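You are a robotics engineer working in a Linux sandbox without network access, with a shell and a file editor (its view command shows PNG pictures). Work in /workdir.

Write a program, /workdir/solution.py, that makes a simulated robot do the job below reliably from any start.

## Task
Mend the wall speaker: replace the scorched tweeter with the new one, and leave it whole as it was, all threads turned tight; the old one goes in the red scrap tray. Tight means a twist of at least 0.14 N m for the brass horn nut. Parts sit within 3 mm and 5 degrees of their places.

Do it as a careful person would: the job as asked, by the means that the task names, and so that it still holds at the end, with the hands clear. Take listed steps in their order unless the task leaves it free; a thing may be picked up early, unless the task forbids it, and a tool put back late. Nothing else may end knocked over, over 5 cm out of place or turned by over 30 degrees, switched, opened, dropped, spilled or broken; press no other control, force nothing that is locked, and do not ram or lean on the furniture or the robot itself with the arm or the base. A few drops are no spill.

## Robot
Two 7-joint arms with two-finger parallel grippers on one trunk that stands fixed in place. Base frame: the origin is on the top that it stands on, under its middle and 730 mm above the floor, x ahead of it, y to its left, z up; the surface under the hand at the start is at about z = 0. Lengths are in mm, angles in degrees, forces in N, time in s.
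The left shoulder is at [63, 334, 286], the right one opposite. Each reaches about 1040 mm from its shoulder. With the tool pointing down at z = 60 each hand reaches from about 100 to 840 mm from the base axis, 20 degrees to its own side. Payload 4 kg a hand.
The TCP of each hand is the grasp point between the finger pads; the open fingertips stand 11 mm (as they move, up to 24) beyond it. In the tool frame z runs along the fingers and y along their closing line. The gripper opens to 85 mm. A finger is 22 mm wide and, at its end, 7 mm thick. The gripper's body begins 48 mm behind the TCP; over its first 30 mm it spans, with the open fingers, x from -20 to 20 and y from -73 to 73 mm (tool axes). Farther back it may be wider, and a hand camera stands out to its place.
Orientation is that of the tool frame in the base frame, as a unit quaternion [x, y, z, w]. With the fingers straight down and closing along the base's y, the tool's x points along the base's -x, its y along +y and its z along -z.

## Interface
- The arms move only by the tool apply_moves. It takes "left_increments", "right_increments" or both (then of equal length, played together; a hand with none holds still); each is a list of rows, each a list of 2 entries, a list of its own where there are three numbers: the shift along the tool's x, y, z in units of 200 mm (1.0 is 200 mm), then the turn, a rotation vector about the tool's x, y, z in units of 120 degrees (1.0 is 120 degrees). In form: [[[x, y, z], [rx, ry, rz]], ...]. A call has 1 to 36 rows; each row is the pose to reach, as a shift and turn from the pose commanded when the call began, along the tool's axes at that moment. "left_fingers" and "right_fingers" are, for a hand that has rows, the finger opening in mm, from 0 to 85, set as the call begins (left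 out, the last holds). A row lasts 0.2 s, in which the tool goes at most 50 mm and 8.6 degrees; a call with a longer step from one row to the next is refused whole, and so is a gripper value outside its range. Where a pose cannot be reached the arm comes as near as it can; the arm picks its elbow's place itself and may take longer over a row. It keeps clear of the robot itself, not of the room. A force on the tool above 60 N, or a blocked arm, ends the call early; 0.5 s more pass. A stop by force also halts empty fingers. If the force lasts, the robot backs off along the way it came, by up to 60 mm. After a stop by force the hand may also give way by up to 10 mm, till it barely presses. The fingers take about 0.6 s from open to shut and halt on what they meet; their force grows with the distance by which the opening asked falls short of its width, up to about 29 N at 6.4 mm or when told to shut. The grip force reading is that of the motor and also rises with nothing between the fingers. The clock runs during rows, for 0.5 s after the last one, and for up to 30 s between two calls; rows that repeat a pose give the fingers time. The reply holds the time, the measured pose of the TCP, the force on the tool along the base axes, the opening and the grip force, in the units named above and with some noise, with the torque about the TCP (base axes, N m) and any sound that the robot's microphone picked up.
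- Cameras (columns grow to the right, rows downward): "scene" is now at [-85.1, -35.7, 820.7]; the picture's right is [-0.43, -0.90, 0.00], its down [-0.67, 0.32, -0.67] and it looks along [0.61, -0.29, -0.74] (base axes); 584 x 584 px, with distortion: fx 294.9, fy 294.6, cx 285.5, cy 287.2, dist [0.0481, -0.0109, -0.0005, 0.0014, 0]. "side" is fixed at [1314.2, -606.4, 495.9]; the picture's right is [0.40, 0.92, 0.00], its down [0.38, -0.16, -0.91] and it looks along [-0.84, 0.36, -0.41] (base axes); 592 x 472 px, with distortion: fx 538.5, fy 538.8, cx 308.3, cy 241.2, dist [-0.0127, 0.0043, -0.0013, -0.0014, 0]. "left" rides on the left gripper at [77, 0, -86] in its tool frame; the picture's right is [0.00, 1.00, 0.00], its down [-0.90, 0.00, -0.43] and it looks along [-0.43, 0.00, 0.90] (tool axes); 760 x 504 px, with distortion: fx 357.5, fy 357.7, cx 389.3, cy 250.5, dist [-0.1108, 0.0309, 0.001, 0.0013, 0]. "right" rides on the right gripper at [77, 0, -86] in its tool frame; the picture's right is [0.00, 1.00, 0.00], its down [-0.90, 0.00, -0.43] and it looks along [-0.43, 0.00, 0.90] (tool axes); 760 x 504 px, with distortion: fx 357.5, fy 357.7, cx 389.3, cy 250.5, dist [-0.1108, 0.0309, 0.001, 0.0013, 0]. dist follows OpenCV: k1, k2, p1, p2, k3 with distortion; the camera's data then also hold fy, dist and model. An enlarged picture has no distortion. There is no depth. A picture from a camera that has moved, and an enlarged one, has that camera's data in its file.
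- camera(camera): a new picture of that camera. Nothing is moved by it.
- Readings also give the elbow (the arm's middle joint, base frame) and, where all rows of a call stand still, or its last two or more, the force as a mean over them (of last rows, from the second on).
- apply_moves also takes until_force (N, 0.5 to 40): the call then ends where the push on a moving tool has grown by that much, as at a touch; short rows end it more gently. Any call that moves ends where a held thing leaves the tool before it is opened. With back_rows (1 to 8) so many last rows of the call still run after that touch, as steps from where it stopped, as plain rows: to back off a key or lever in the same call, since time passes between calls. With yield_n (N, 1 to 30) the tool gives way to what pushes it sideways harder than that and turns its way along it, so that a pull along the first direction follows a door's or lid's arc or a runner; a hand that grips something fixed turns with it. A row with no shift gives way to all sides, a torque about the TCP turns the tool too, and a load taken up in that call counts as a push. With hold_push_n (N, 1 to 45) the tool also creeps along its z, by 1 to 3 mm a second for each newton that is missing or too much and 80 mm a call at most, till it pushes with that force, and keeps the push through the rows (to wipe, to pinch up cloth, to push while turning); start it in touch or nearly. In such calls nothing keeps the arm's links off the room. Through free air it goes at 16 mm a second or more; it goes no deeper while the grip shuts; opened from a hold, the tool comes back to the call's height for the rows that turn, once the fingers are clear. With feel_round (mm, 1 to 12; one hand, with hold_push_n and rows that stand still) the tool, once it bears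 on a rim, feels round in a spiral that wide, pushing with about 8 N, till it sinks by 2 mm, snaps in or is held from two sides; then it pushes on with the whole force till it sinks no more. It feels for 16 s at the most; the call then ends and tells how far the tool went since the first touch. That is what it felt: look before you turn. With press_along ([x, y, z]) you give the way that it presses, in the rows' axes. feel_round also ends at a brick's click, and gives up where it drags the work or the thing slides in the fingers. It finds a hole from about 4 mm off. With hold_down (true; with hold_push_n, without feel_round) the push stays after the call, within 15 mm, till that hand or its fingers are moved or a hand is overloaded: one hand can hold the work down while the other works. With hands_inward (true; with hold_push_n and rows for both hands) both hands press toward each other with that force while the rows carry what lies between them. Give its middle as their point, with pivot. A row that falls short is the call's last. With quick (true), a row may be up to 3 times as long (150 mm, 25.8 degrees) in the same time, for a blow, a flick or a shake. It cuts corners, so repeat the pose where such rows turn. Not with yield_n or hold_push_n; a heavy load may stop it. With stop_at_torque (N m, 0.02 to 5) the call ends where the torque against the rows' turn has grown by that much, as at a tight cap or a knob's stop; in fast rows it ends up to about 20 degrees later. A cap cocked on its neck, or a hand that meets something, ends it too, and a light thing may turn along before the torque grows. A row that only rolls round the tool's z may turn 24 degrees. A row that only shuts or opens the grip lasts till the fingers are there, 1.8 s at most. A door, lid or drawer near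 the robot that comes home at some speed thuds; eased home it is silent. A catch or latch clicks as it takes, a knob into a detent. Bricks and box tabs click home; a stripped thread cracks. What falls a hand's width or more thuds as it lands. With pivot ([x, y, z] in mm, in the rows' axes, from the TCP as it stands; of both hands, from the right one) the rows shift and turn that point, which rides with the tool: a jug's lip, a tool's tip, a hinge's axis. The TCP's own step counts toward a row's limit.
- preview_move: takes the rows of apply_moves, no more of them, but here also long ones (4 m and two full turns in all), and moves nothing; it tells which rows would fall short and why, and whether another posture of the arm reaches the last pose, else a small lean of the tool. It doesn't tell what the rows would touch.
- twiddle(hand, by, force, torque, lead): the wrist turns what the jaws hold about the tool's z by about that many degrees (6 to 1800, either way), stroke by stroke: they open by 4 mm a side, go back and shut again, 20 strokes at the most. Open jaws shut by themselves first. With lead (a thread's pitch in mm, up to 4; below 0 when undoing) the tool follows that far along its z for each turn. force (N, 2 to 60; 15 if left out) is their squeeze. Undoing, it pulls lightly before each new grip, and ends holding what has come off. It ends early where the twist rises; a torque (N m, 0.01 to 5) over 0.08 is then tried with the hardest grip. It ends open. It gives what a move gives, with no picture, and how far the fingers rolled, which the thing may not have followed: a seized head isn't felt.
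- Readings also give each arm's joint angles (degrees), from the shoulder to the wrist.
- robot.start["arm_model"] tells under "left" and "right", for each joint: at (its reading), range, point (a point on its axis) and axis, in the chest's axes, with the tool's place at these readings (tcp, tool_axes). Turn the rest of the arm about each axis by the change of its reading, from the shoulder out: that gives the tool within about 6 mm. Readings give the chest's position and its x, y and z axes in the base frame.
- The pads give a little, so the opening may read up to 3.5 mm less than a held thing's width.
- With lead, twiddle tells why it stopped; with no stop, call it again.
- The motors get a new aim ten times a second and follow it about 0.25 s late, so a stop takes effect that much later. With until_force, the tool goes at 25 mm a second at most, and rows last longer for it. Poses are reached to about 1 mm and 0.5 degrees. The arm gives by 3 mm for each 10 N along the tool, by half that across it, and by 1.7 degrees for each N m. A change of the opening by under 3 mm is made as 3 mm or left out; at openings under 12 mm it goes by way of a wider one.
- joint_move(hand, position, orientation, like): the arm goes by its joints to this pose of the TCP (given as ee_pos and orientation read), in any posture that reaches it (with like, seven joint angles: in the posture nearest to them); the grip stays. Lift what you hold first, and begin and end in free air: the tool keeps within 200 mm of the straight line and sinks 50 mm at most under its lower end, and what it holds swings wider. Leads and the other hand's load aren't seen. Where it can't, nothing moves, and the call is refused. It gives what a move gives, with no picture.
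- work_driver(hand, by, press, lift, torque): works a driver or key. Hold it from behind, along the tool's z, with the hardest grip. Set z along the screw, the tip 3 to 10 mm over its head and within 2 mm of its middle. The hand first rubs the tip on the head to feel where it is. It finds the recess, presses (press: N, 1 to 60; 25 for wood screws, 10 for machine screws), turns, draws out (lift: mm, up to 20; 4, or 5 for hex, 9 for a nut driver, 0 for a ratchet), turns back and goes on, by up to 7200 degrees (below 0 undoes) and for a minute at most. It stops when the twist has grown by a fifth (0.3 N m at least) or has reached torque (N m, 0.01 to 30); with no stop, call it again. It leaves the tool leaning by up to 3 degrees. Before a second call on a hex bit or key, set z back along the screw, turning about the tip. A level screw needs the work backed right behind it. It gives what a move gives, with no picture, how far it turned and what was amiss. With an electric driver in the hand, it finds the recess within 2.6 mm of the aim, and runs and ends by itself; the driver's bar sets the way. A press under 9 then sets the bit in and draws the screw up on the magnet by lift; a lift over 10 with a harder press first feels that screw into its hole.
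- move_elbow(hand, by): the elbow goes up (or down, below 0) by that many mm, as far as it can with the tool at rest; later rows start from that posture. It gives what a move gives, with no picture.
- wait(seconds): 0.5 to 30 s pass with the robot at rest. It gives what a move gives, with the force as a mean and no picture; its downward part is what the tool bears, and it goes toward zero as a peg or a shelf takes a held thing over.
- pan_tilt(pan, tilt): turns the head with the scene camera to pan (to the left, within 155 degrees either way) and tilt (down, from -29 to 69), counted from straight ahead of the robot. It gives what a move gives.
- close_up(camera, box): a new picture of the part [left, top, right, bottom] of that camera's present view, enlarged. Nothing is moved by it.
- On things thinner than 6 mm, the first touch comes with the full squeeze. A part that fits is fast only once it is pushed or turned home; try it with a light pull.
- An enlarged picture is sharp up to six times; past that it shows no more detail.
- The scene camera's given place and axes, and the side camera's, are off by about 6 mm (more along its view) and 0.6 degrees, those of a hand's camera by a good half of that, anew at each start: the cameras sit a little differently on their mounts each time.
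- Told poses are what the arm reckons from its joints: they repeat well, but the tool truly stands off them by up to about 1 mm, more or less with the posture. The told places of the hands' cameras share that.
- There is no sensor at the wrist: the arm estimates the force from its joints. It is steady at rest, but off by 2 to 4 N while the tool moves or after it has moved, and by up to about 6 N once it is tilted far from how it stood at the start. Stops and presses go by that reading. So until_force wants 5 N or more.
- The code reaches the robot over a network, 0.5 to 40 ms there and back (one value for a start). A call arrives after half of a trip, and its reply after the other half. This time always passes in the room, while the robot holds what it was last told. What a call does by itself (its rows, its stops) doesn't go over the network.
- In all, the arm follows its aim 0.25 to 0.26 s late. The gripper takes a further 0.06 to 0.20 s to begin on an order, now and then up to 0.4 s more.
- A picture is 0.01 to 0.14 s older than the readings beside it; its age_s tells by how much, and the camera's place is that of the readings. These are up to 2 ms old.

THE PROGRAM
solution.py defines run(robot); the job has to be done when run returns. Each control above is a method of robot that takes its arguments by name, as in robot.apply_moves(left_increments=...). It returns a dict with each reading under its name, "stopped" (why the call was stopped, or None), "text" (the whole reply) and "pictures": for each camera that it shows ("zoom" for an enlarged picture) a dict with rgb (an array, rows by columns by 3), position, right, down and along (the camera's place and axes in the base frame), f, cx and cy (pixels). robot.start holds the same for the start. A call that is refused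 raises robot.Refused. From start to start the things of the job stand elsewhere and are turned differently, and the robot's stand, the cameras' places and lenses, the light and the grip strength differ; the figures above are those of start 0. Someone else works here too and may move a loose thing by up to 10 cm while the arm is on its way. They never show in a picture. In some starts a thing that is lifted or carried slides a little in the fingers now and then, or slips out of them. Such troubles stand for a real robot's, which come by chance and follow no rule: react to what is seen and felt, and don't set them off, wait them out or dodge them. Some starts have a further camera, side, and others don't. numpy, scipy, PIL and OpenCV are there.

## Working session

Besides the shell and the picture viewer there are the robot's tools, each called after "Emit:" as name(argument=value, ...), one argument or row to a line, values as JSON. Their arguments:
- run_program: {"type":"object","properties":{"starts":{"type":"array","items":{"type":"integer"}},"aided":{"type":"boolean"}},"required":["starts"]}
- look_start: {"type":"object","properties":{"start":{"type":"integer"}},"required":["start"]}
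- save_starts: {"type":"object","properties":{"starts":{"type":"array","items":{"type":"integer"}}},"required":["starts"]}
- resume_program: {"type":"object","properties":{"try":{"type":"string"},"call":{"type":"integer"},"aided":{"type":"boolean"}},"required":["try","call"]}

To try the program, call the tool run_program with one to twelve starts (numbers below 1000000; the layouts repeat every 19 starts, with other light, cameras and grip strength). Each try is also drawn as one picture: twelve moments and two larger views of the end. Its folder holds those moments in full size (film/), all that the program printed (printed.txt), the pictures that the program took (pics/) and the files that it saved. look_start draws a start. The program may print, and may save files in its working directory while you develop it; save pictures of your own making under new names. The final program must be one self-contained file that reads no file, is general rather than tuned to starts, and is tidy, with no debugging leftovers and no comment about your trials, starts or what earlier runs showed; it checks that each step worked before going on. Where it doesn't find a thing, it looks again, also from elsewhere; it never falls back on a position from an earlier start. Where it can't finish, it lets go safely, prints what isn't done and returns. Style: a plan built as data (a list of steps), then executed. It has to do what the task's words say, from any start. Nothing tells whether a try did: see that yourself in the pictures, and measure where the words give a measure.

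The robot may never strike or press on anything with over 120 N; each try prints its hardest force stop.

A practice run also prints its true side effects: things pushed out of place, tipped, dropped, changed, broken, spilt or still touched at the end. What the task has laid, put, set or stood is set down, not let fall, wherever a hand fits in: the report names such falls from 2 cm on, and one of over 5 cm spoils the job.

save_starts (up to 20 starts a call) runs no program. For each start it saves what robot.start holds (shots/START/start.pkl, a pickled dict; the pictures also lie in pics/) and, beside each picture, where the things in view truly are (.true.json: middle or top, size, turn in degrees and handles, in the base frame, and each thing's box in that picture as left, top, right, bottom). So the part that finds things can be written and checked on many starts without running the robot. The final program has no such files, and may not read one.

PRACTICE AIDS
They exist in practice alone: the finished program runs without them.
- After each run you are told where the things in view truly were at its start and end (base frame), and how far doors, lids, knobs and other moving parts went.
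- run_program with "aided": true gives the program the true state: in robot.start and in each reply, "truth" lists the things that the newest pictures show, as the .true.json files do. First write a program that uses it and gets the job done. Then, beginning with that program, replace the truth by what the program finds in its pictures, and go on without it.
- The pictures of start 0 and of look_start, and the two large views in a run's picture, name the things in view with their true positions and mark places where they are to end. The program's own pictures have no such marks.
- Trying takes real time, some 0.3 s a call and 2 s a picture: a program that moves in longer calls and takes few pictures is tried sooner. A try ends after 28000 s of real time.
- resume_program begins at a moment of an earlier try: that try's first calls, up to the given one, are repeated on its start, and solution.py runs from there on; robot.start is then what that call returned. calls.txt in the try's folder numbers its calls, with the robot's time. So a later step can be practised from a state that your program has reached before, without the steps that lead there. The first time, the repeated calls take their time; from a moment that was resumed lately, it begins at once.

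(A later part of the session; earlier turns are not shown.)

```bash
        outward = pose(self.middle, (0, 0, arm.bearing(self.middle)))
        for x, y in ((100, 0), (220, 0), (100, 170), (100, -170), (-80, 0)):
            first = self.look_down_on(carried(outward, (x, y, 0)), 380)
            found = self.find_speaker(first)
            if found:
                break
        else:
            raise Trouble("the speaker is not to be seen")
        self.move_speaker(shift(z=MAT_LEVEL - found.pose[2, 3]) @ found.pose)
        corners = carried(found.pose, [(x, y, 60) for x in (-183, -55, 47) for y in (-72, 72)])
        pixels = first.pixels(corners)
        columns, rows = pixels[first.shows(pixels)].round().astype(int).T
        white = np.median(first.rgb[rows, columns], axis=0)
        arm.balance = arm.balance * white.mean() / white

        shots = []
        for x, back, turn in ((-20, 280, 0), (20, 200, 65), (-50, 200, -90), (0, 200, -180), (-20, 200, 0)):
            sense = math.copysign(1, wrapped(self.yaw - arm.bearing(found.pose[:3, 3])))
            self.travel(aimed(carried(self.speaker.pose, (x, 0, 0)), self.yaw + sense * turn, 0, back))
            shots.append(arm.look())
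        found = fit(shots, self.speaker, self.bodies(self.speaker), ON_MAT, (20, 14, 8, 5, 3, 2, 2),
                    mount_freedom=(10, 10, 10, 2, 2, 2))
        if found.support < 0.85:
            raise Trouble("the views of the speaker do not agree")
        arm.mount = first.mount = found.mount
        self.move_speaker(found.pose)

        for body, name in ((self.tray, "scrap tray"), (self.parts["new tweeter"], "new tweeter")):
            if not self.find_standing(body, [*shots, first]):
                self.look_about_for(body, name)
        self.mat = Mat([*shots, first], found.pose[:3, 3], self.bodies())

    def bring_near(self, name):
        """Stand a part where the upright hand can take it, unless it is there already."""
        if self.parts[name].pose is None or angle_between(-self.best_grasp(name).hold[:3, 2], UP) > 1:
            self.lay_aside(name)

    def lay_aside(self, name):
        """Stand a part on a free spot; one that has fallen over takes several moves."""
        for _ in range(6):
            self.take(name)
            self.put(self.free_spot(name))
            if self.parts[name].upright:
                return
        raise Trouble(f"the {name} does not come to stand")

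    def take_upright(self, name):
        self.take(name)
        if self.lean() > 8 or self.pinch is not self.parts[name].shape.pinches[0]:
            self.lay_aside(name)
            self.take(name)

    def in_tray(self, name):
        body = self.parts[name]
        if body.pose is None or self.tray.pose is None:
            return False
        local = carried(inv(self.tray.pose), body.points)
        return (abs(local[:, :2]) < TRAY.half[:2]).all() and local[:, 2].min() < TRAY_FLOOR + 4

    def scrap(self, name):
        def spot():
            return pose(carried(self.tray.pose, (0, 0, TRAY_FLOOR)), (0, 0, self.yaw + 90))

        try:
            self.take_upright(name)
        except Trouble:
            if self.held or not self.in_tray(name):
                raise
            return
        for _ in range(4):
            if self.tray.pose is None:
                self.look_about_for(self.tray, "scrap tray")
            self.travel(shift(z=130) @ spot() @ inv(self.grip))
            if self.see_again(self.tray, self.arm.look()) < 4:
                self.put(spot())
                break
        if self.held or not self.in_tray(name):
            raise Trouble(f"the {name} is not in the scrap tray")

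    def fit_part(self, name):
        self.take_upright(name)
        self.insert(name, 0)
        if name != "guard":
            self.arm.press(7)
        elif not any("snap" in self.arm.press(depth) for depth in (13, 17, 21, 25)):
            raise Trouble("the guard does not snap home")
        self.let_go()
        self.check_seated(name)

    def screw_on(self, name):
        arm = self.arm
        self.take_upright(name)
        self.insert(name, THREAD_LENGTH)
        self.held, arm.load = None, 0
        self.fitted.add(name)
        for _ in range(8):
            stopped = arm.twiddle(720, THREAD_PITCH, torque=TWIST) or ""
            if "torque asked for" in stopped and abs(arm.reply["fingers rolled"]) < 30:
                break
            height = max(arm.pose[2, 3] - self.seat(name)[2, 3] - 1.5, NUT.grip)
            arm.go(aimed(carried(self.seat(name), (0, 0, height)), heading(arm.pose[:3, 0])), rest=2)
        else:
            raise Trouble(f"the {name} does not get tight")
        arm.go(arm.aim @ shift(z=-30), stride=8)
        self.travel(aimed(self.seat(name)[:3, 3], self.yaw, 0, NUT.grip + 45))
        self.check_seated(name)

    def withdraw(self):
        self.travel(aimed(self.speaker.pose[:3, 3], self.yaw, 0, 280), 85)

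    # When a step has gone wrong

    def still_holds(self):
        self.arm.load = 0
        self.arm.call("wait", seconds=1)
        self.bodies()
        return self.held and self.arm.opening > 4

    def recover(self, name=None):
        """Empty the hand, so that a step can begin again, and take nothing about its part for
        granted."""
        if self.still_holds() and not self.over_seat(self.held, 4):
            self.arm.load = self.arm.opening
            self.put(self.free_spot(self.held))
        elif name:
            self.let_go()
            self.forget(name)
            self.see_speaker(self.look_down_on(self.speaker.pose[:3, 3], 280))

    def give_up(self):
        """Set down what the hand holds, right where it is, and take the hand away."""
        if self.still_holds():
            self.arm.feel_to(shift(z=-self.arm.aim[2, 3]) @ self.arm.aim)
        self.let_go()
        self.arm.move(shift(z=max(0, 280 - self.arm.aim[2, 3])) @ self.arm.aim)


PLAN = [
    (Job.clear_the_way,),
    (Job.survey,),
    (Job.bring_near, "new tweeter"),
    (Job.lay_aside, "guard"),
    (Job.lay_aside, "first nut"),
    (Job.lay_aside, "second nut"),
    (Job.lay_aside, "horn plate"),
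    (Job.lay_aside, "spacer ring"),
    (Job.scrap, "old tweeter"),
    (Job.fit_part, "new tweeter"),
    (Job.fit_part, "spacer ring"),
    (Job.fit_part, "horn plate"),
    (Job.screw_on, "first nut"),
    (Job.screw_on, "second nut"),
    (Job.fit_part, "guard"),
    (Job.withdraw,),
]
ATTEMPTS = 5


def describe(step):
    return " ".join([step[0].__name__.replace("_", " "), *step[1:]])


def carry_out(job, step, robot):
    """Try a step till it has worked; tells whether it has."""
    action, *names = step
    for attempt in range(ATTEMPTS):
        try:
            if attempt:
                job.recover(*names)
            action(job, *names)
            return True
        except (Trouble, robot.Refused) as trouble:
            print(f"{describe(step)}: {trouble}")
    return False


def run(robot):
    middle = find_mat(robot)
    if middle is None:
        print("Not done: the work mat is not to be seen")
        return
    job = Job(robot, middle)
    for index, step in enumerate(PLAN):
        if not carry_out(job, step, robot):
            print("Not done:", "; ".join(map(describe, PLAN[index:])))
            with suppress(Trouble, robot.Refused):
                job.give_up()
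            return
    print("The speaker is mended.")
X
python - <<'X'
exec(open('/workdir/dev/ed.py').read())
sub(M,'from functools import lru_cache\nfrom itertools import product','from contextlib import suppress\nfrom functools import lru_cache\nfrom itertools import chain, product')
f='/workdir/dev/debug.py'
sub(f,"if n in('check_grip','note_grip'):","if n in('check_grip','close_on'):")
sub(f,"if n=='best_grasp': _w('     ',r)","if n=='best_grasp': _w('      pinch',[p is r.pinch for p in self.parts[a[0]].shape.pinches].index(True),_S(self.parts[a[0]].pose@r.hold),r.opening,'cpu %.1f'%(time.process_time()-t0))\n        if n=='search': b=self.parts[a[0]]; _w('      found',_S(frame(b.middle,b.pose[:3,:3])),'tilt %.0f low %.1f'%(angle_between(b.pose[:3,2],UP),b.points[:,2].min()),'cpu %.1f'%(time.process_time()-t0))")
sub(f,"_w('     ',_S(r))","_w('     ',_S(r),'tool',_S(r@inv(self.grip)),'cpu %.1f'%(time.process_time()-t0))")
sub(f,"        try: r=f(self,*a,**k)","        t0=time.process_time()\n        try: r=f(self,*a,**k)")
sub(f,"'note_grip','best_grasp'","'best_grasp'")
sub(f,"'release',","'let_go',")
sub(f,"freedom=freedom,","freedom=freedom,axes=k.get('axes',a[1] if len(a)>1 else np.eye(4)),")
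sub(f,"    self.mat=Mat.__new__(Mat);","""    for n,p in d.get('last',{}).items(): self.parts[n].last=p
    if self.held: sh=self.parts[self.held].shape; self.pinch=sh.pinches[d.get('pinch',0)]
    self.mat=Mat.__new__(Mat);""")
sub(f,"for h,p in self.mat.clutter]\n_rec","for h,p in self.mat.clutter]\n    for b in self.mat.clutter:\n        h=b.shape.half; away=heading((b.pose-self.speaker.pose)[:3,3])-90; yaw=away+wrapped(heading(b.pose[:3,0])+90*(h[1]>h[0])-away,180)\n        b.shape=Shape([block(VAGUE,h[:2].max(),h[:2].min(),(-1,0),NO_EDGES)]); b.pose=pose(b.pose[:3,3],(0,0,yaw))\n_rec")
sub(f,"    d=dict(i=i,","    d=dict(last={n:b.last for n,b in job.parts.items()},pinch=[p is job.pinch for p in job.parts[job.held].shape.pinches].index(True) if job.held else 0,i=i,")
sub(f,"not in('arm','idle_arm',","not in('arm','idle_arm','pinch',")
sub(f,"_rec(job)\n","_rec(job,*a)\n")
sub(f,"find_mat=lambda robot:None;","find_mat=lambda robot:0;")
sub(f,"self.arm.whole_view=Shot.__new__(Shot);","self.pinch=None; self.arm.whole_view=Shot.__new__(Shot);")
X
sh dev/build.sh && cat > dev/tp.py <<'X'
# offline planner test
import sys,glob,types
src=open('/workdir/solution.py').read().replace("open('log.txt','w')","sys.stdout")
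exec(src)
def mk(run,state):
    global RESUME
    RESUME=glob.glob(f'/workdir/runs/{run}/{state}*.pkl')[0]; j=Job.__new__(Job); _restore(j,None,None); return j
def sim(j,name,P):
    j.held=None; j.fitted.discard(name); b=j.parts[name]; B=j.speaker.pose.copy(); B[2,3]=0; b.pose=B@P
    print('###',name,_S(b.pose))
    for k in range(4):
        try:
            g=j.best_grasp(name); T=b.pose@g.hold
            j.arm.reply=dict(j.arm.reply); j.arm.reply['right_ee_pos']=T[:3,3]-j.arm.bias; j.arm.reply['right_orientation']=Rotation.from_matrix(T[:3,:3]).as_quat()
            j.held,j.pinch,j.grip=name,g.pinch,inv(g.hold); s=j.free_spot(name); j.held=None; b.pose=s
        except Trouble as e: j.held=None; return
        if b.upright: break
def lying(shape,x,y,yaw,roll,level=10):
    R=spin(z=yaw)@(spin(y=roll) if shape.period else spin(x=roll)); m=carried(R,shape.middle)
    return shift(x-m[0],y-m[1],level-carried(R,shape.points)[:,2].min())@R
X
cat > /tmp/t.py <<'X'
exec(open('/workdir/dev/tp.py').read())
j=mk('027_start9','rec_13_c326')
for a in ((119,27,80,72),(119,27,-100,72),(146,91,0,180),(70,0,0,72),(-50,103,90,72)): sim(j,'second nut',lying(NUT,*a))
j=mk('027_start4','rec_06_c154')
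for a in ((222,-117,3,0),(150,-40,30,90),(150,-40,30,180)): sim(j,'horn plate',lying(PLATE,*a))
j=mk('027_start4','state_04')
for a in ((200,-100,30,90),(200,-100,30,180)): sim(j,'guard',lying(GUARD,*a))
j=mk('027_start4','state_02')
for a in ((-265,-60,30,66),(-265,-60,210,66),(-380,-28,0,0),(-265,-60,30,155)): sim(j,'new tweeter',lying(PARTS['new tweeter'].shape,*a))
X
time python /tmp/t.py | grep -v '^>'
```

```text
### second nut [108.0 28.9 16.4 y80.0 t0.0 72.0]
      pinch 0 [129.9 25.1 37.1 y-10.0 t-22.0 0.0] 46 cpu 0.1
      [138.8 -98.7 10.0 y-0.0 t0.0 0.0] tool [138.8 -85.9 37.5 y-90.0 t50.0 0.0] cpu 12.0
### second nut [130.0 25.1 16.4 y-100.0 t0.0 72.0]
      pinch 0 [119.0 27.0 37.0 y-10.0 t-18.0 0.0] 46 cpu 0.2
!  free_spot Trouble('there is no room for the second nut')
### second nut [146.0 91.0 33.4 y0.0 t0.0 0.0]
      pinch 0 [154.0 86.4 36.8 y-30.0 t-35.0 -0.0] 46 cpu 0.5
      [178.2 -88.5 20.4 y30.0 t0.0 90.0] tool [176.5 -85.6 29.7 y-60.0 t55.0 -0.0] cpu 3.2
      pinch 0 [186.7 -103.2 36.6 y-60.0 t0.0 -0.0] 46 cpu 0.1
      [164.1 -102.7 20.4 y30.0 t0.0 90.0] tool [172.6 -117.4 36.6 y-60.0 t0.0 -0.0] cpu 3.2
      pinch 0 [177.2 -125.4 36.8 y-60.0 t-35.0 -0.0] 46 cpu 0.0
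      [183.3 -113.5 10.0 y30.0 t0.0 0.0] tool [175.2 -99.3 36.3 y-60.0 t55.0 0.0] cpu 1.6
### second nut [70.0 11.1 16.4 y0.0 t0.0 72.0]
      pinch 1 [73.5 5.4 40.6 y176.9 t9.5 -18.0] 47 cpu 2.2
      [173.9 -104.5 20.4 y-60.0 t0.0 -90.0] tool [188.9 -104.7 40.6 y-60.0 t-20.0 0.0] cpu 3.1
      pinch 0 [188.6 -96.0 36.6 y-150.0 t0.0 0.0] 46 cpu 0.1
!  free_spot Trouble('there is no room for the second nut')
### second nut [-61.1 103.0 16.4 y90.0 t0.0 72.0]
      pinch 1 [-55.7 105.4 40.0 y-91.5 t4.8 -18.0] 47 cpu 1.8
      [173.9 -104.5 20.4 y-60.0 t0.0 -90.0] tool [188.9 -105.4 39.6 y-60.0 t-25.0 0.0] cpu 3.2
      pinch 0 [188.6 -96.0 36.6 y-150.0 t0.0 0.0] 46 cpu 0.1
!  free_spot Trouble('there is no room for the second nut')
### horn plate [222.0 -117.0 10.0 y3.0 t0.0 0.0]
      pinch 1 [222.0 -117.0 59.5 y-177.0 t0.0 0.0] 75 cpu 0.2
      [123.8 -34.4 10.0 y-90.0 t0.0 0.0] tool [123.8 -34.4 59.5 y-90.0 t-0.0 0.0] cpu 10.2
### horn plate [133.1 -49.8 37.0 y30.0 t-90.0 0.0]
      pinch 1 [168.2 -29.5 49.3 y-150.0 t-0.0 -0.0] 75 cpu 0.0
      [193.8 -115.4 37.0 y-60.0 t90.0 0.0] tool [173.6 -80.4 49.3 y-60.0 t0.0 0.0] cpu 2.1
      pinch 1 [169.0 -72.5 47.1 y120.0 t-35.0 0.0] 75 cpu 0.1
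      [128.8 -59.1 10.0 y150.0 t0.0 0.0] tool [137.6 -64.1 59.6 y150.0 t55.0 0.0] cpu 11.8
### horn plate [150.0 -40.0 49.0 y-150.0 t-0.0 0.0]
      pinch 0 [150.0 -40.0 38.8 y-60.0 t0.0 -0.0] 61 cpu 0.2
      [184.1 -98.6 49.0 y30.0 t-0.0 0.0] tool [184.1 -98.6 38.8 y-60.0 t0.0 -0.0] cpu 2.0
      pinch 0 [184.1 -98.6 38.8 y-60.0 t0.0 0.0] 78 cpu 0.0
      [184.1 -98.6 49.0 y30.0 t-0.0 0.0] tool [184.1 -98.6 38.8 y-60.0 t0.0 0.0] cpu 2.1
      pinch 0 [184.1 -98.6 38.8 y-60.0 t0.0 0.0] 78 cpu 0.1
      [184.1 -98.6 49.0 y30.0 t-0.0 0.0] tool [184.1 -98.6 38.8 y-60.0 t0.0 0.0] cpu 2.2
      pinch 0 [184.1 -98.6 38.8 y-60.0 t0.0 0.0] 78 cpu 0.1
      [184.1 -98.6 49.0 y30.0 t-0.0 0.0] tool [184.1 -98.6 38.8 y-60.0 t0.0 0.0] cpu 2.3
### guard [167.8 -118.6 36.5 y30.0 t-90.0 0.0]
      pinch 1 [232.8 -161.9 50.3 y30.0 t-35.0 0.0] 33 cpu 0.1
      [307.1 -98.3 10.0 y-0.0 t0.0 0.0] tool [320.9 -28.3 44.7 y180.0 t55.0 0.0] cpu 10.1
### guard [200.0 -100.0 84.3 y-150.0 t-0.0 0.0]
      pinch 1 [247.0 -153.7 69.0 y-150.0 t55.0 -0.0] 33 cpu 0.0
      [231.8 -98.4 36.5 y180.0 t90.0 0.0] tool [247.1 -168.4 50.3 y180.0 t-35.0 -0.0] cpu 1.9
      pinch 1 [266.4 -168.4 50.3 y-0.0 t-35.0 0.0] 33 cpu 0.0
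      [307.1 -98.3 10.0 y-0.0 t0.0 0.0] tool [320.9 -28.3 44.7 y180.0 t55.0 0.0] cpu 15.0
### new tweeter [-273.7 -45.0 27.7 y30.0 t0.0 66.0]
!  best_grasp Trouble('the hand cannot get at the new tweeter')
### new tweeter [-256.3 -75.0 27.7 y-150.0 t0.0 66.0]
!  best_grasp Trouble('the hand cannot get at the new tweeter')
### new tweeter [-380.0 -28.0 10.0 y-0.0 t0.0 0.0]
      pinch 0 [-373.2 -24.1 41.3 y-150.0 t40.0 0.0] 76 cpu 0.1
      [54.7 -143.4 10.0 y-120.0 t0.0 0.0] tool [61.5 -147.3 41.3 y150.0 t40.0 0.0] cpu 2.2
### new tweeter [-269.0 -53.0 46.9 y30.0 t0.0 25.0]
      pinch 0 [-260.0 -58.9 41.9 y-23.0 t-16.0 17.4] 76 cpu 0.2
      [188.7 -96.3 35.8 y30.0 t0.0 90.0] tool [192.0 -104.3 43.9 y-60.0 t55.0 -0.0] cpu 2.3
      pinch 0 [203.2 -121.4 45.7 y-60.0 t-35.0 0.0] 76 cpu 0.0
      [188.3 -98.6 10.0 y-90.0 t0.0 0.0] tool [198.2 -98.6 39.0 y180.0 t55.0 0.0] cpu 0.0
real	1m48.834s
user	1m47.182s
sys	0m0.176s
```

```bash
cd /workdir && wc -l src/* && cat src/a_model.py
```

```text
  364 src/a_model.py
  341 src/b_vision.py
  151 src/c_arm.py
  715 src/d_job.py
 1571 total
"""Replace the scorched tweeter of a wall speaker.

Every thing of the job is modelled as a few coloured blocks and drums. The models serve to find
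the things in the pictures of the hand camera, to measure how a part sits in the fingers and to
keep the hand clear of its surroundings. Lengths are in mm, angles in degrees; a pose is a
4 x 4 matrix in the base frame.
"""
import math
from collections import namedtuple
from contextlib import suppress
from functools import lru_cache
from itertools import chain, product

import cv2
import numpy as np
from scipy import ndimage
from scipy.optimize import least_squares
from scipy.spatial.transform import Rotation


class Trouble(Exception):
    """A step went wrong, and may be tried again."""


# ---------------------------------------------------------------------------------------- poses

inv = np.linalg.inv
norm = np.linalg.norm
UP = np.array([0, 0, 1.0])


def pose(at=(0, 0, 0), turn=(0, 0, 0)):
    """The pose with this position and this rotation vector."""
    result = np.eye(4)
    result[:3, :3] = Rotation.from_rotvec(np.array(turn, float), degrees=True).as_matrix()
    result[:3, 3] = at
    return result


def frame(at, axes):
    result = pose(at)
    result[:3, :3] = Rotation.from_matrix(axes).as_matrix()
    return result


def shift(x=0.0, y=0.0, z=0.0):
    return pose((x, y, z))


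def spin(x=0.0, y=0.0, z=0.0):
    return pose(turn=(x, y, z))


def carried(by, points):
    return np.asarray(points, float) @ by[:3, :3].T + by[:3, 3]


def turn_of(matrix):
    return Rotation.from_matrix(matrix[:3, :3]).as_rotvec(degrees=True)


def heading(vector):
    return math.degrees(math.atan2(vector[1], vector[0]))


def wrapped(angle, period=360):
    return (angle + period / 2) % period - period / 2


def angle_between(a, b):
    return math.degrees(math.acos(np.clip(a @ b, -1, 1)))


def between(start, goal, share):
    """The pose that lies this share of the way from start to goal."""
    step = inv(start) @ goal
    return start @ pose(share * step[:3, 3], share * turn_of(step))


def aimed(point, yaw, tilt=0, back=0):
    """The tool pointing down at a point from `back` away, with its x along the heading `yaw`
    and its fingers tilted that way by `tilt`."""
    return shift(*point) @ spin(z=yaw) @ spin(x=180) @ spin(y=tilt) @ shift(z=-back)


def unit(vectors):
    return vectors / np.maximum(norm(vectors, axis=-1, keepdims=True), 1e-9)


# --------------------------------------------------------------------------------------- shapes

MAT_LEVEL = 10.0
GREEN, WHITE, SILVER, GREY = (82, 104, 95), (200, 200, 200), (230, 235, 245), (100, 102, 108)
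DARK, RED, BROWN, WOOD = (46, 46, 50), (170, 48, 46), (100, 58, 30), (195, 162, 120)
BRASS, YELLOW, CREAM = (180, 140, 42), (188, 162, 74), (215, 215, 205)
PALETTE = (GREEN, WHITE, SILVER, GREY, DARK, RED, BROWN, WOOD, BRASS, YELLOW, CREAM)
VAGUE = (np.nan,) * 3
NO_EDGES, TOP_EDGES, ALL_EDGES = range(3)
WALL_LINES = 36

Solid = namedtuple("Solid", "colour middle half round bore edges")


def block(colour, x, y, z, edges=ALL_EDGES):
    """A box; a single number for x or y means that far to either side."""
    spans = np.array([(-s, s) if np.isscalar(s) else sorted(s) for s in (x, y, z)], float)
    return Solid(colour, spans.mean(1), np.ptp(spans, axis=1) / 2, False, 0, edges)


def drum(colour, radius, z, at=(0, 0), bore=0, edges=ALL_EDGES):
    half = np.array([radius, radius, (z[1] - z[0]) / 2])
    return Solid(colour, np.array([*at, np.mean(z)]), half, True, bore, edges)


def outline(solid, spacing):
    """Points along the edges of a solid, each followed by the direction of its edge and by the
    normal of the curved wall, for those that are an edge only when seen at a graze."""
    def along(axis):
        count = math.ceil(2 * solid.half[axis] / spacing)
        return (2 * np.arange(count) + 1) / count - 1

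    def around(count):
        return [(math.cos(t), math.sin(t)) for t in np.linspace(0, 2 * np.pi, count, False)]

    rows = []
    levels = (1, -1) if solid.edges != TOP_EDGES else (1,)
    if solid.round:
        for radius in filter(None, (solid.half[0], solid.bore)):
            rows += [(radius * c, radius * s, k * solid.half[2], -s, c, 0, 0, 0, 0)
                     for c, s in around(max(14, int(6.3 * radius / spacing))) for k in levels]
        if solid.edges == ALL_EDGES:
            rows += [(*solid.half * (c, s, t), 0, 0, 1, c, s, 0)
                     for c, s in around(WALL_LINES) for t in along(2)]
    else:
        for axis in (0, 1, 2)[:1 + len(levels)]:
            for t, signs in product(along(axis), product((1.0, -1.0), repeat=2)):
                point = np.insert(signs, axis, t)
                if axis == 2 or point[2] in levels:
                    rows.append((*point * solid.half, *np.eye(3)[axis], 0, 0, 0))
    return np.array(rows) + np.pad(solid.middle, (0, 6))


def sharp(edges):
    return edges[~edges[:, 6:].any(1), :3]


# A place to hold a part by: its frame, the width between the pads, how far the TCP stays back
# from it, how far below it the fingertips may go and the headings that the tool may have.
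Pinch = namedtuple("Pinch", "frame width back limit yaws")


class Shape:
    """Solids about an origin under their middle. `face` is the height of what shows from above,
    `period` the turn after which the shape looks the same (0 if it is round), `width` its size
    between the fingers and `grip` the height of the TCP in the usual pinch; `pinches` are further
    ones. The true edges may be off those of the model by `rough`. `rests` are the poses in which
    it can lie: upright, on either side and upside down."""

    def __init__(self, solids, face=0, period=0, width=0, grip=0, pinches=(), spacing=3, rough=0.0):
        self.solids, self.face, self.period = solids, face, period
        self.width, self.grip, self.rough = width, grip, rough
        self.pinches = [Pinch(shift(z=face - 6), width, grip - face + 6, face - 7.5, (-90,)), *pinches]
        self.points = np.vstack([sharp(outline(s._replace(edges=ALL_EDGES), 8)) for s in solids])
        traced = [outline(s, spacing) for s in solids if s.edges != NO_EDGES]
        self.edges = np.vstack(traced) if traced else None
        self.radius = norm(self.points[:, :2], axis=1).max()
        self.middle = (self.points.min(0) + self.points.max(0)) / 2
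        self.half = self.points.max(0) - self.middle
        bulk = max(solid.half.prod() for solid in solids)
        self.colours = {solid.colour for solid in solids if solid.half.prod() > bulk / 4}
        rolls = [spin(y=roll) if period else spin(x=roll) for roll in (0, 90, -90, 180)]
        self.rests = [shift(*-carried(roll, self.middle)[:2], -carried(roll, self.points)[:, 2].min()) @ roll
                      for roll in rolls]

    def column(self, rest):
        """Points that fill the space through which the shape is lowered into this rest."""
        plan = carried(rest, self.points)[:, :2]
        radius = norm(plan, axis=1).max()
        spans = [np.linspace(-side, side, 2 + int(side / 7)) for side in abs(plan).max(0)]
        points = np.stack(np.meshgrid(*spans, np.arange(0, 91, 15)), axis=-1).reshape(-1, 3)
        points[:, :2] *= radius / np.maximum(norm(points[:, :2], axis=1), radius)[:, None]
        return points


def tweeter(flange, dome):
    return Shape([drum(GREY, 19.5, (0, 16)), drum(flange, 25.8, (16, 28)),
                  drum(DARK, 14.7, (28, 33)), drum(dome, 12, (33, 34.5), edges=TOP_EDGES),
                  drum(dome, 6, (34.5, 38), edges=NO_EDGES)],
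                 face=28, width=52, grip=38, spacing=2)


SIDES = (-1, 1)
WOOFER = (-120, 0)
SPEAKER = Shape(
    [block(VAGUE, (-193, 57), 85, (0, 48), NO_EDGES), block(WHITE, (-193, 57), 85, (48, 60), TOP_EDGES),
     drum(DARK, 61.15, (60, 62.3), WOOFER, 56, TOP_EDGES), drum(DARK, 57, (59, 60), WOOFER, 0, NO_EDGES),
     drum(YELLOW, 45, (59, 59.5), WOOFER, 0, TOP_EDGES), drum(DARK, 14, (59, 60), WOOFER, 0, NO_EDGES)]
    + [drum(DARK, 3.7, (59, 60), (18 * i, 70.3 * j), 0, TOP_EDGES) for i in SIDES for j in SIDES]
    + [drum(VAGUE, 3, (60, 101), (0, 48 * j), 0, NO_EDGES) for j in SIDES],
    face=60, period=360, spacing=6)
TRAY_FLOOR = 4
TRAY = Shape(
    [block(RED, 57, 47, (3, TRAY_FLOOR), NO_EDGES)]
    + [block(RED, (56 * i, 59.5 * i), 43, (3, 31), TOP_EDGES) for i in SIDES]
    + [block(RED, 53, (46 * j, 49.5 * j), (3, 31), TOP_EDGES) for j in SIDES],
    face=25, period=180, spacing=5, rough=1)
GUARD = Shape(
    [block(DARK, 26.5, 75.7, (66.8, 72.8)), block(GREY, 21.4, 68, (72.7, 74.3), NO_EDGES),
     block(GREY, 16, 68, (72.7, 74.3), TOP_EDGES)]
    + [block(DARK, 24, (65.5 * j, 74.5 * j), (9, 66.8)) for j in SIDES]
    + [drum(DARK, 3, (0, 9), (18 * i, 70.3 * j), 0, NO_EDGES) for i in SIDES for j in SIDES],
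    face=73, period=180, width=54, grip=75, rough=0.25,
    pinches=[Pinch(shift(0, 70, 25), 9, 17, 23, (0, 180))])
PLATE = Shape(
    [block(DARK, 27, 58.8, (23, 28)), drum(DARK, 25.6, (28, 39)), drum(VAGUE, 14, (22.9, 39), edges=NO_EDGES)]
    + [block(DARK, 27, (37 * j, 58.8 * j), (0, 23), NO_EDGES) for j in SIDES]
    + [block(DARK, (26 * i, 27 * i), (37 * j, 58.8 * j), (0, 23)) for i in SIDES for j in SIDES],
    face=28, period=180, width=54, grip=38, spacing=2, rough=0.1,
    pinches=[Pinch(shift(z=34), 51, 15.5, 4.5, (0, 45, -45, -90)), Pinch(shift(0, 48, 8), 22, 16, 7, (0, 180))])
NUT = Shape(
    [drum(BRASS, 6.85, (0, 11.5)), drum(BRASS, 10.7, (11.5, 23)), drum(DARK, 3.2, (0, 23.4))],
    face=23, width=21.5, grip=36, spacing=1.2, rough=0.2,
    pinches=[Pinch(shift(z=11.5) @ spin(x=90), 23, 16, 9, (0, 180))])
RING = Shape([drum(RED, 25.8, (0, 11), bore=16)], face=11, width=52, grip=21, spacing=2)

# `seat` is where a part's origin lies in the speaker's frame once it is fitted, `entry` how far
# above that it first meets its hole or stud.
Part = namedtuple("Part", "shape seat entry")
PARTS = {
    "guard": Part(GUARD, (0, 0, 51), 9),
    "first nut": Part(NUT, (0, -48, 88), 13),
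    "second nut": Part(NUT, (0, 48, 88), 13),
    "horn plate": Part(PLATE, (0, 0, 60), 41),
    "spacer ring": Part(RING, (0, 0, 72), 10),
    "old tweeter": Part(tweeter(BROWN, DARK), (0, 0, 44), 16),
    "new tweeter": Part(tweeter(SILVER, CREAM), (0, 0, 44), 16),
}


def fingertip(opening):
    """How far the fingertips stand beyond the TCP."""
    return 24 - 13 * (opening / 85) ** 2


def lowest_tip(tool, opening):
    """The height of the lowest corner of the fingertips."""
    return carried(tool, (0, 0, fingertip(opening)))[2] - abs(tool[2, :2]) @ (11, opening / 2 + 7)


def raised(tool, opening, level):
    """The tool's pose, raised till the fingertips clear this level."""
    return shift(z=max(0, level - lowest_tip(tool, opening))) @ tool


def holding(pinch, yaw, tilt):
    """The tool's pose in the frame of the part that it pinches; tilted, it goes a little deeper."""
    back = min(pinch.back, max(pinch.back - abs(tilt) / 7, fingertip(pinch.width) - 7))
    return pinch.frame @ raised(aimed((0, 0, 0), yaw, tilt, back), pinch.width, -pinch.limit)


def handy(tool):
    """Whether the hand can work on the bench like this: fingers down, camera off the ground."""
    return -0.63 < tool[2, 0] < 0.85 and abs(tool[2, 1]) < 0.45 and tool[2, 2] < -0.5


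@lru_cache(maxsize=None)
def hand_shape(opening):
    """The gripper, its camera and the wrist in the tool frame."""
    gap, tip = opening / 2, fingertip(opening)
    boxes = [(38, 45, (-330, -88)), (20, 45, (-90, -60)), ((-56, -30), 20, (-130, -78)),
             ((38, 102), 20, (-130, -72)), ((35, 82), 50, (-170, -130))]
    for j in SIDES:
        boxes += [(11, (j * gap, j * (gap + 7)), (tip - 40, tip)),
                  (11, (j * gap, j * (gap + 14)), (tip - 40, tip - 10)),
                  (15, (j * gap, j * (gap + 30)), (-48, tip - 36)),
                  (20, (j * (gap + 8), j * (62 + gap / 4)), (-78, -40))]
    return Shape([block(VAGUE, *box, NO_EDGES) for box in boxes])


class Body:
    """A shape at a pose. Where that is not known, `last` tells where it was."""

    def __init__(self, shape, place=None):
        self.shape, self.pose, self.last = shape, place, None

    def lose(self):
        if self.pose is not None:
            self.last, self.pose = self.middle, None

    @property
    def upright(self):
        return angle_between(self.pose[:3, 2], UP) < 5

    @property
    def points(self):
        return carried(self.pose, self.shape.points)

    @property
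    def middle(self):
        return carried(self.pose, self.shape.middle)

    def is_at(self, place, distance, angle):
        """Whether the body lies within this distance and this angle of a pose."""
        error = inv(place) @ self.pose
        return (norm(carried(error, self.shape.middle) - self.shape.middle) < distance
                and angle_between(error[:3, 2], UP) < angle
                and (not self.shape.period or abs(wrapped(heading(error[:3, 0]), self.shape.period)) < angle))

    def distance(self, points):
        """From each point to the surface, or roughly so if that is far; below zero inside."""
        local = carried(inv(self.pose), points)
        nearest = norm(np.maximum(abs(local - self.shape.middle) - self.shape.half, 0), axis=1)
        close = nearest < 30
        if close.any():
            nearest[close] = np.min([gap_to(solid, local[close]) for solid in self.shape.solids], axis=0)
        return nearest


def gap_to(solid, points):
    beyond = abs(points - solid.middle) - solid.half
    if solid.round:
        beyond = np.column_stack([norm((points - solid.middle)[:, :2], axis=1) - solid.half[0], beyond[:, 2]])
    return norm(np.maximum(beyond, 0), axis=1) + np.minimum(beyond.max(1), 0)


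def through_circle(start, rays, radius):
    """Where rays enter and leave an upright cylinder about the origin."""
    a = (rays[:, :2] ** 2).sum(1)
    b = rays[:, :2] @ start[:2]
    square = b * b - a * (start[:2] @ start[:2] - radius ** 2)
    root = np.sqrt(np.maximum(square, 0))
    return np.where(square > 0, (-b - root) / a, np.inf), (-b + root) / a


def cast(eye, targets, bodies):
    """How far the rays from the eye through the targets go, the colour that they meet and how
    well it is lit. Of two solids with much the same surface the later one shows."""
    depth, light = np.full(len(targets), np.inf), np.ones(len(targets))
    colour = np.tile(np.array(GREEN, float), (len(targets), 1))
    for body in bodies:
        rays = unit(targets - eye) @ body.pose[:3, :3] + 1e-9
        for solid in body.shape.solids:
            start = carried(inv(body.pose), eye) - solid.middle
            near = (-np.sign(rays) * solid.half - start) / rays
            far = (np.sign(rays) * solid.half - start) / rays
            enter, leave = near.max(1), far.min(1)
            normal = -np.sign(rays) * (near == enter[:, None])
            if solid.round:
                wall, out = through_circle(start, rays, solid.half[0])
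                enter, leave = np.maximum(wall, near[:, 2]), np.minimum(out, far[:, 2])
                outward = np.ones(len(rays))
                if solid.bore:
                    into, across = through_circle(start, rays, solid.bore)
                    hollow = (into <= enter) & (enter <= across)
                    enter, outward = np.where(hollow, across, enter), np.where(hollow, -1, 1)
                radial = unit((start + np.minimum(enter, 1e6)[:, None] * rays) * (1, 1, 0))
                normal = np.where((enter > near[:, 2])[:, None], radial * outward[:, None],
                                  -np.sign(rays) * (0, 0, 1))
            hit = (0 < enter) & (enter < leave) & (enter < depth + 0.9)
            depth[hit], colour[hit] = enter[hit], solid.colour
            light[hit] = 0.6 + 0.4 * np.maximum(normal[hit] @ body.pose[2, :3], 0)
    return depth, colour, light
```

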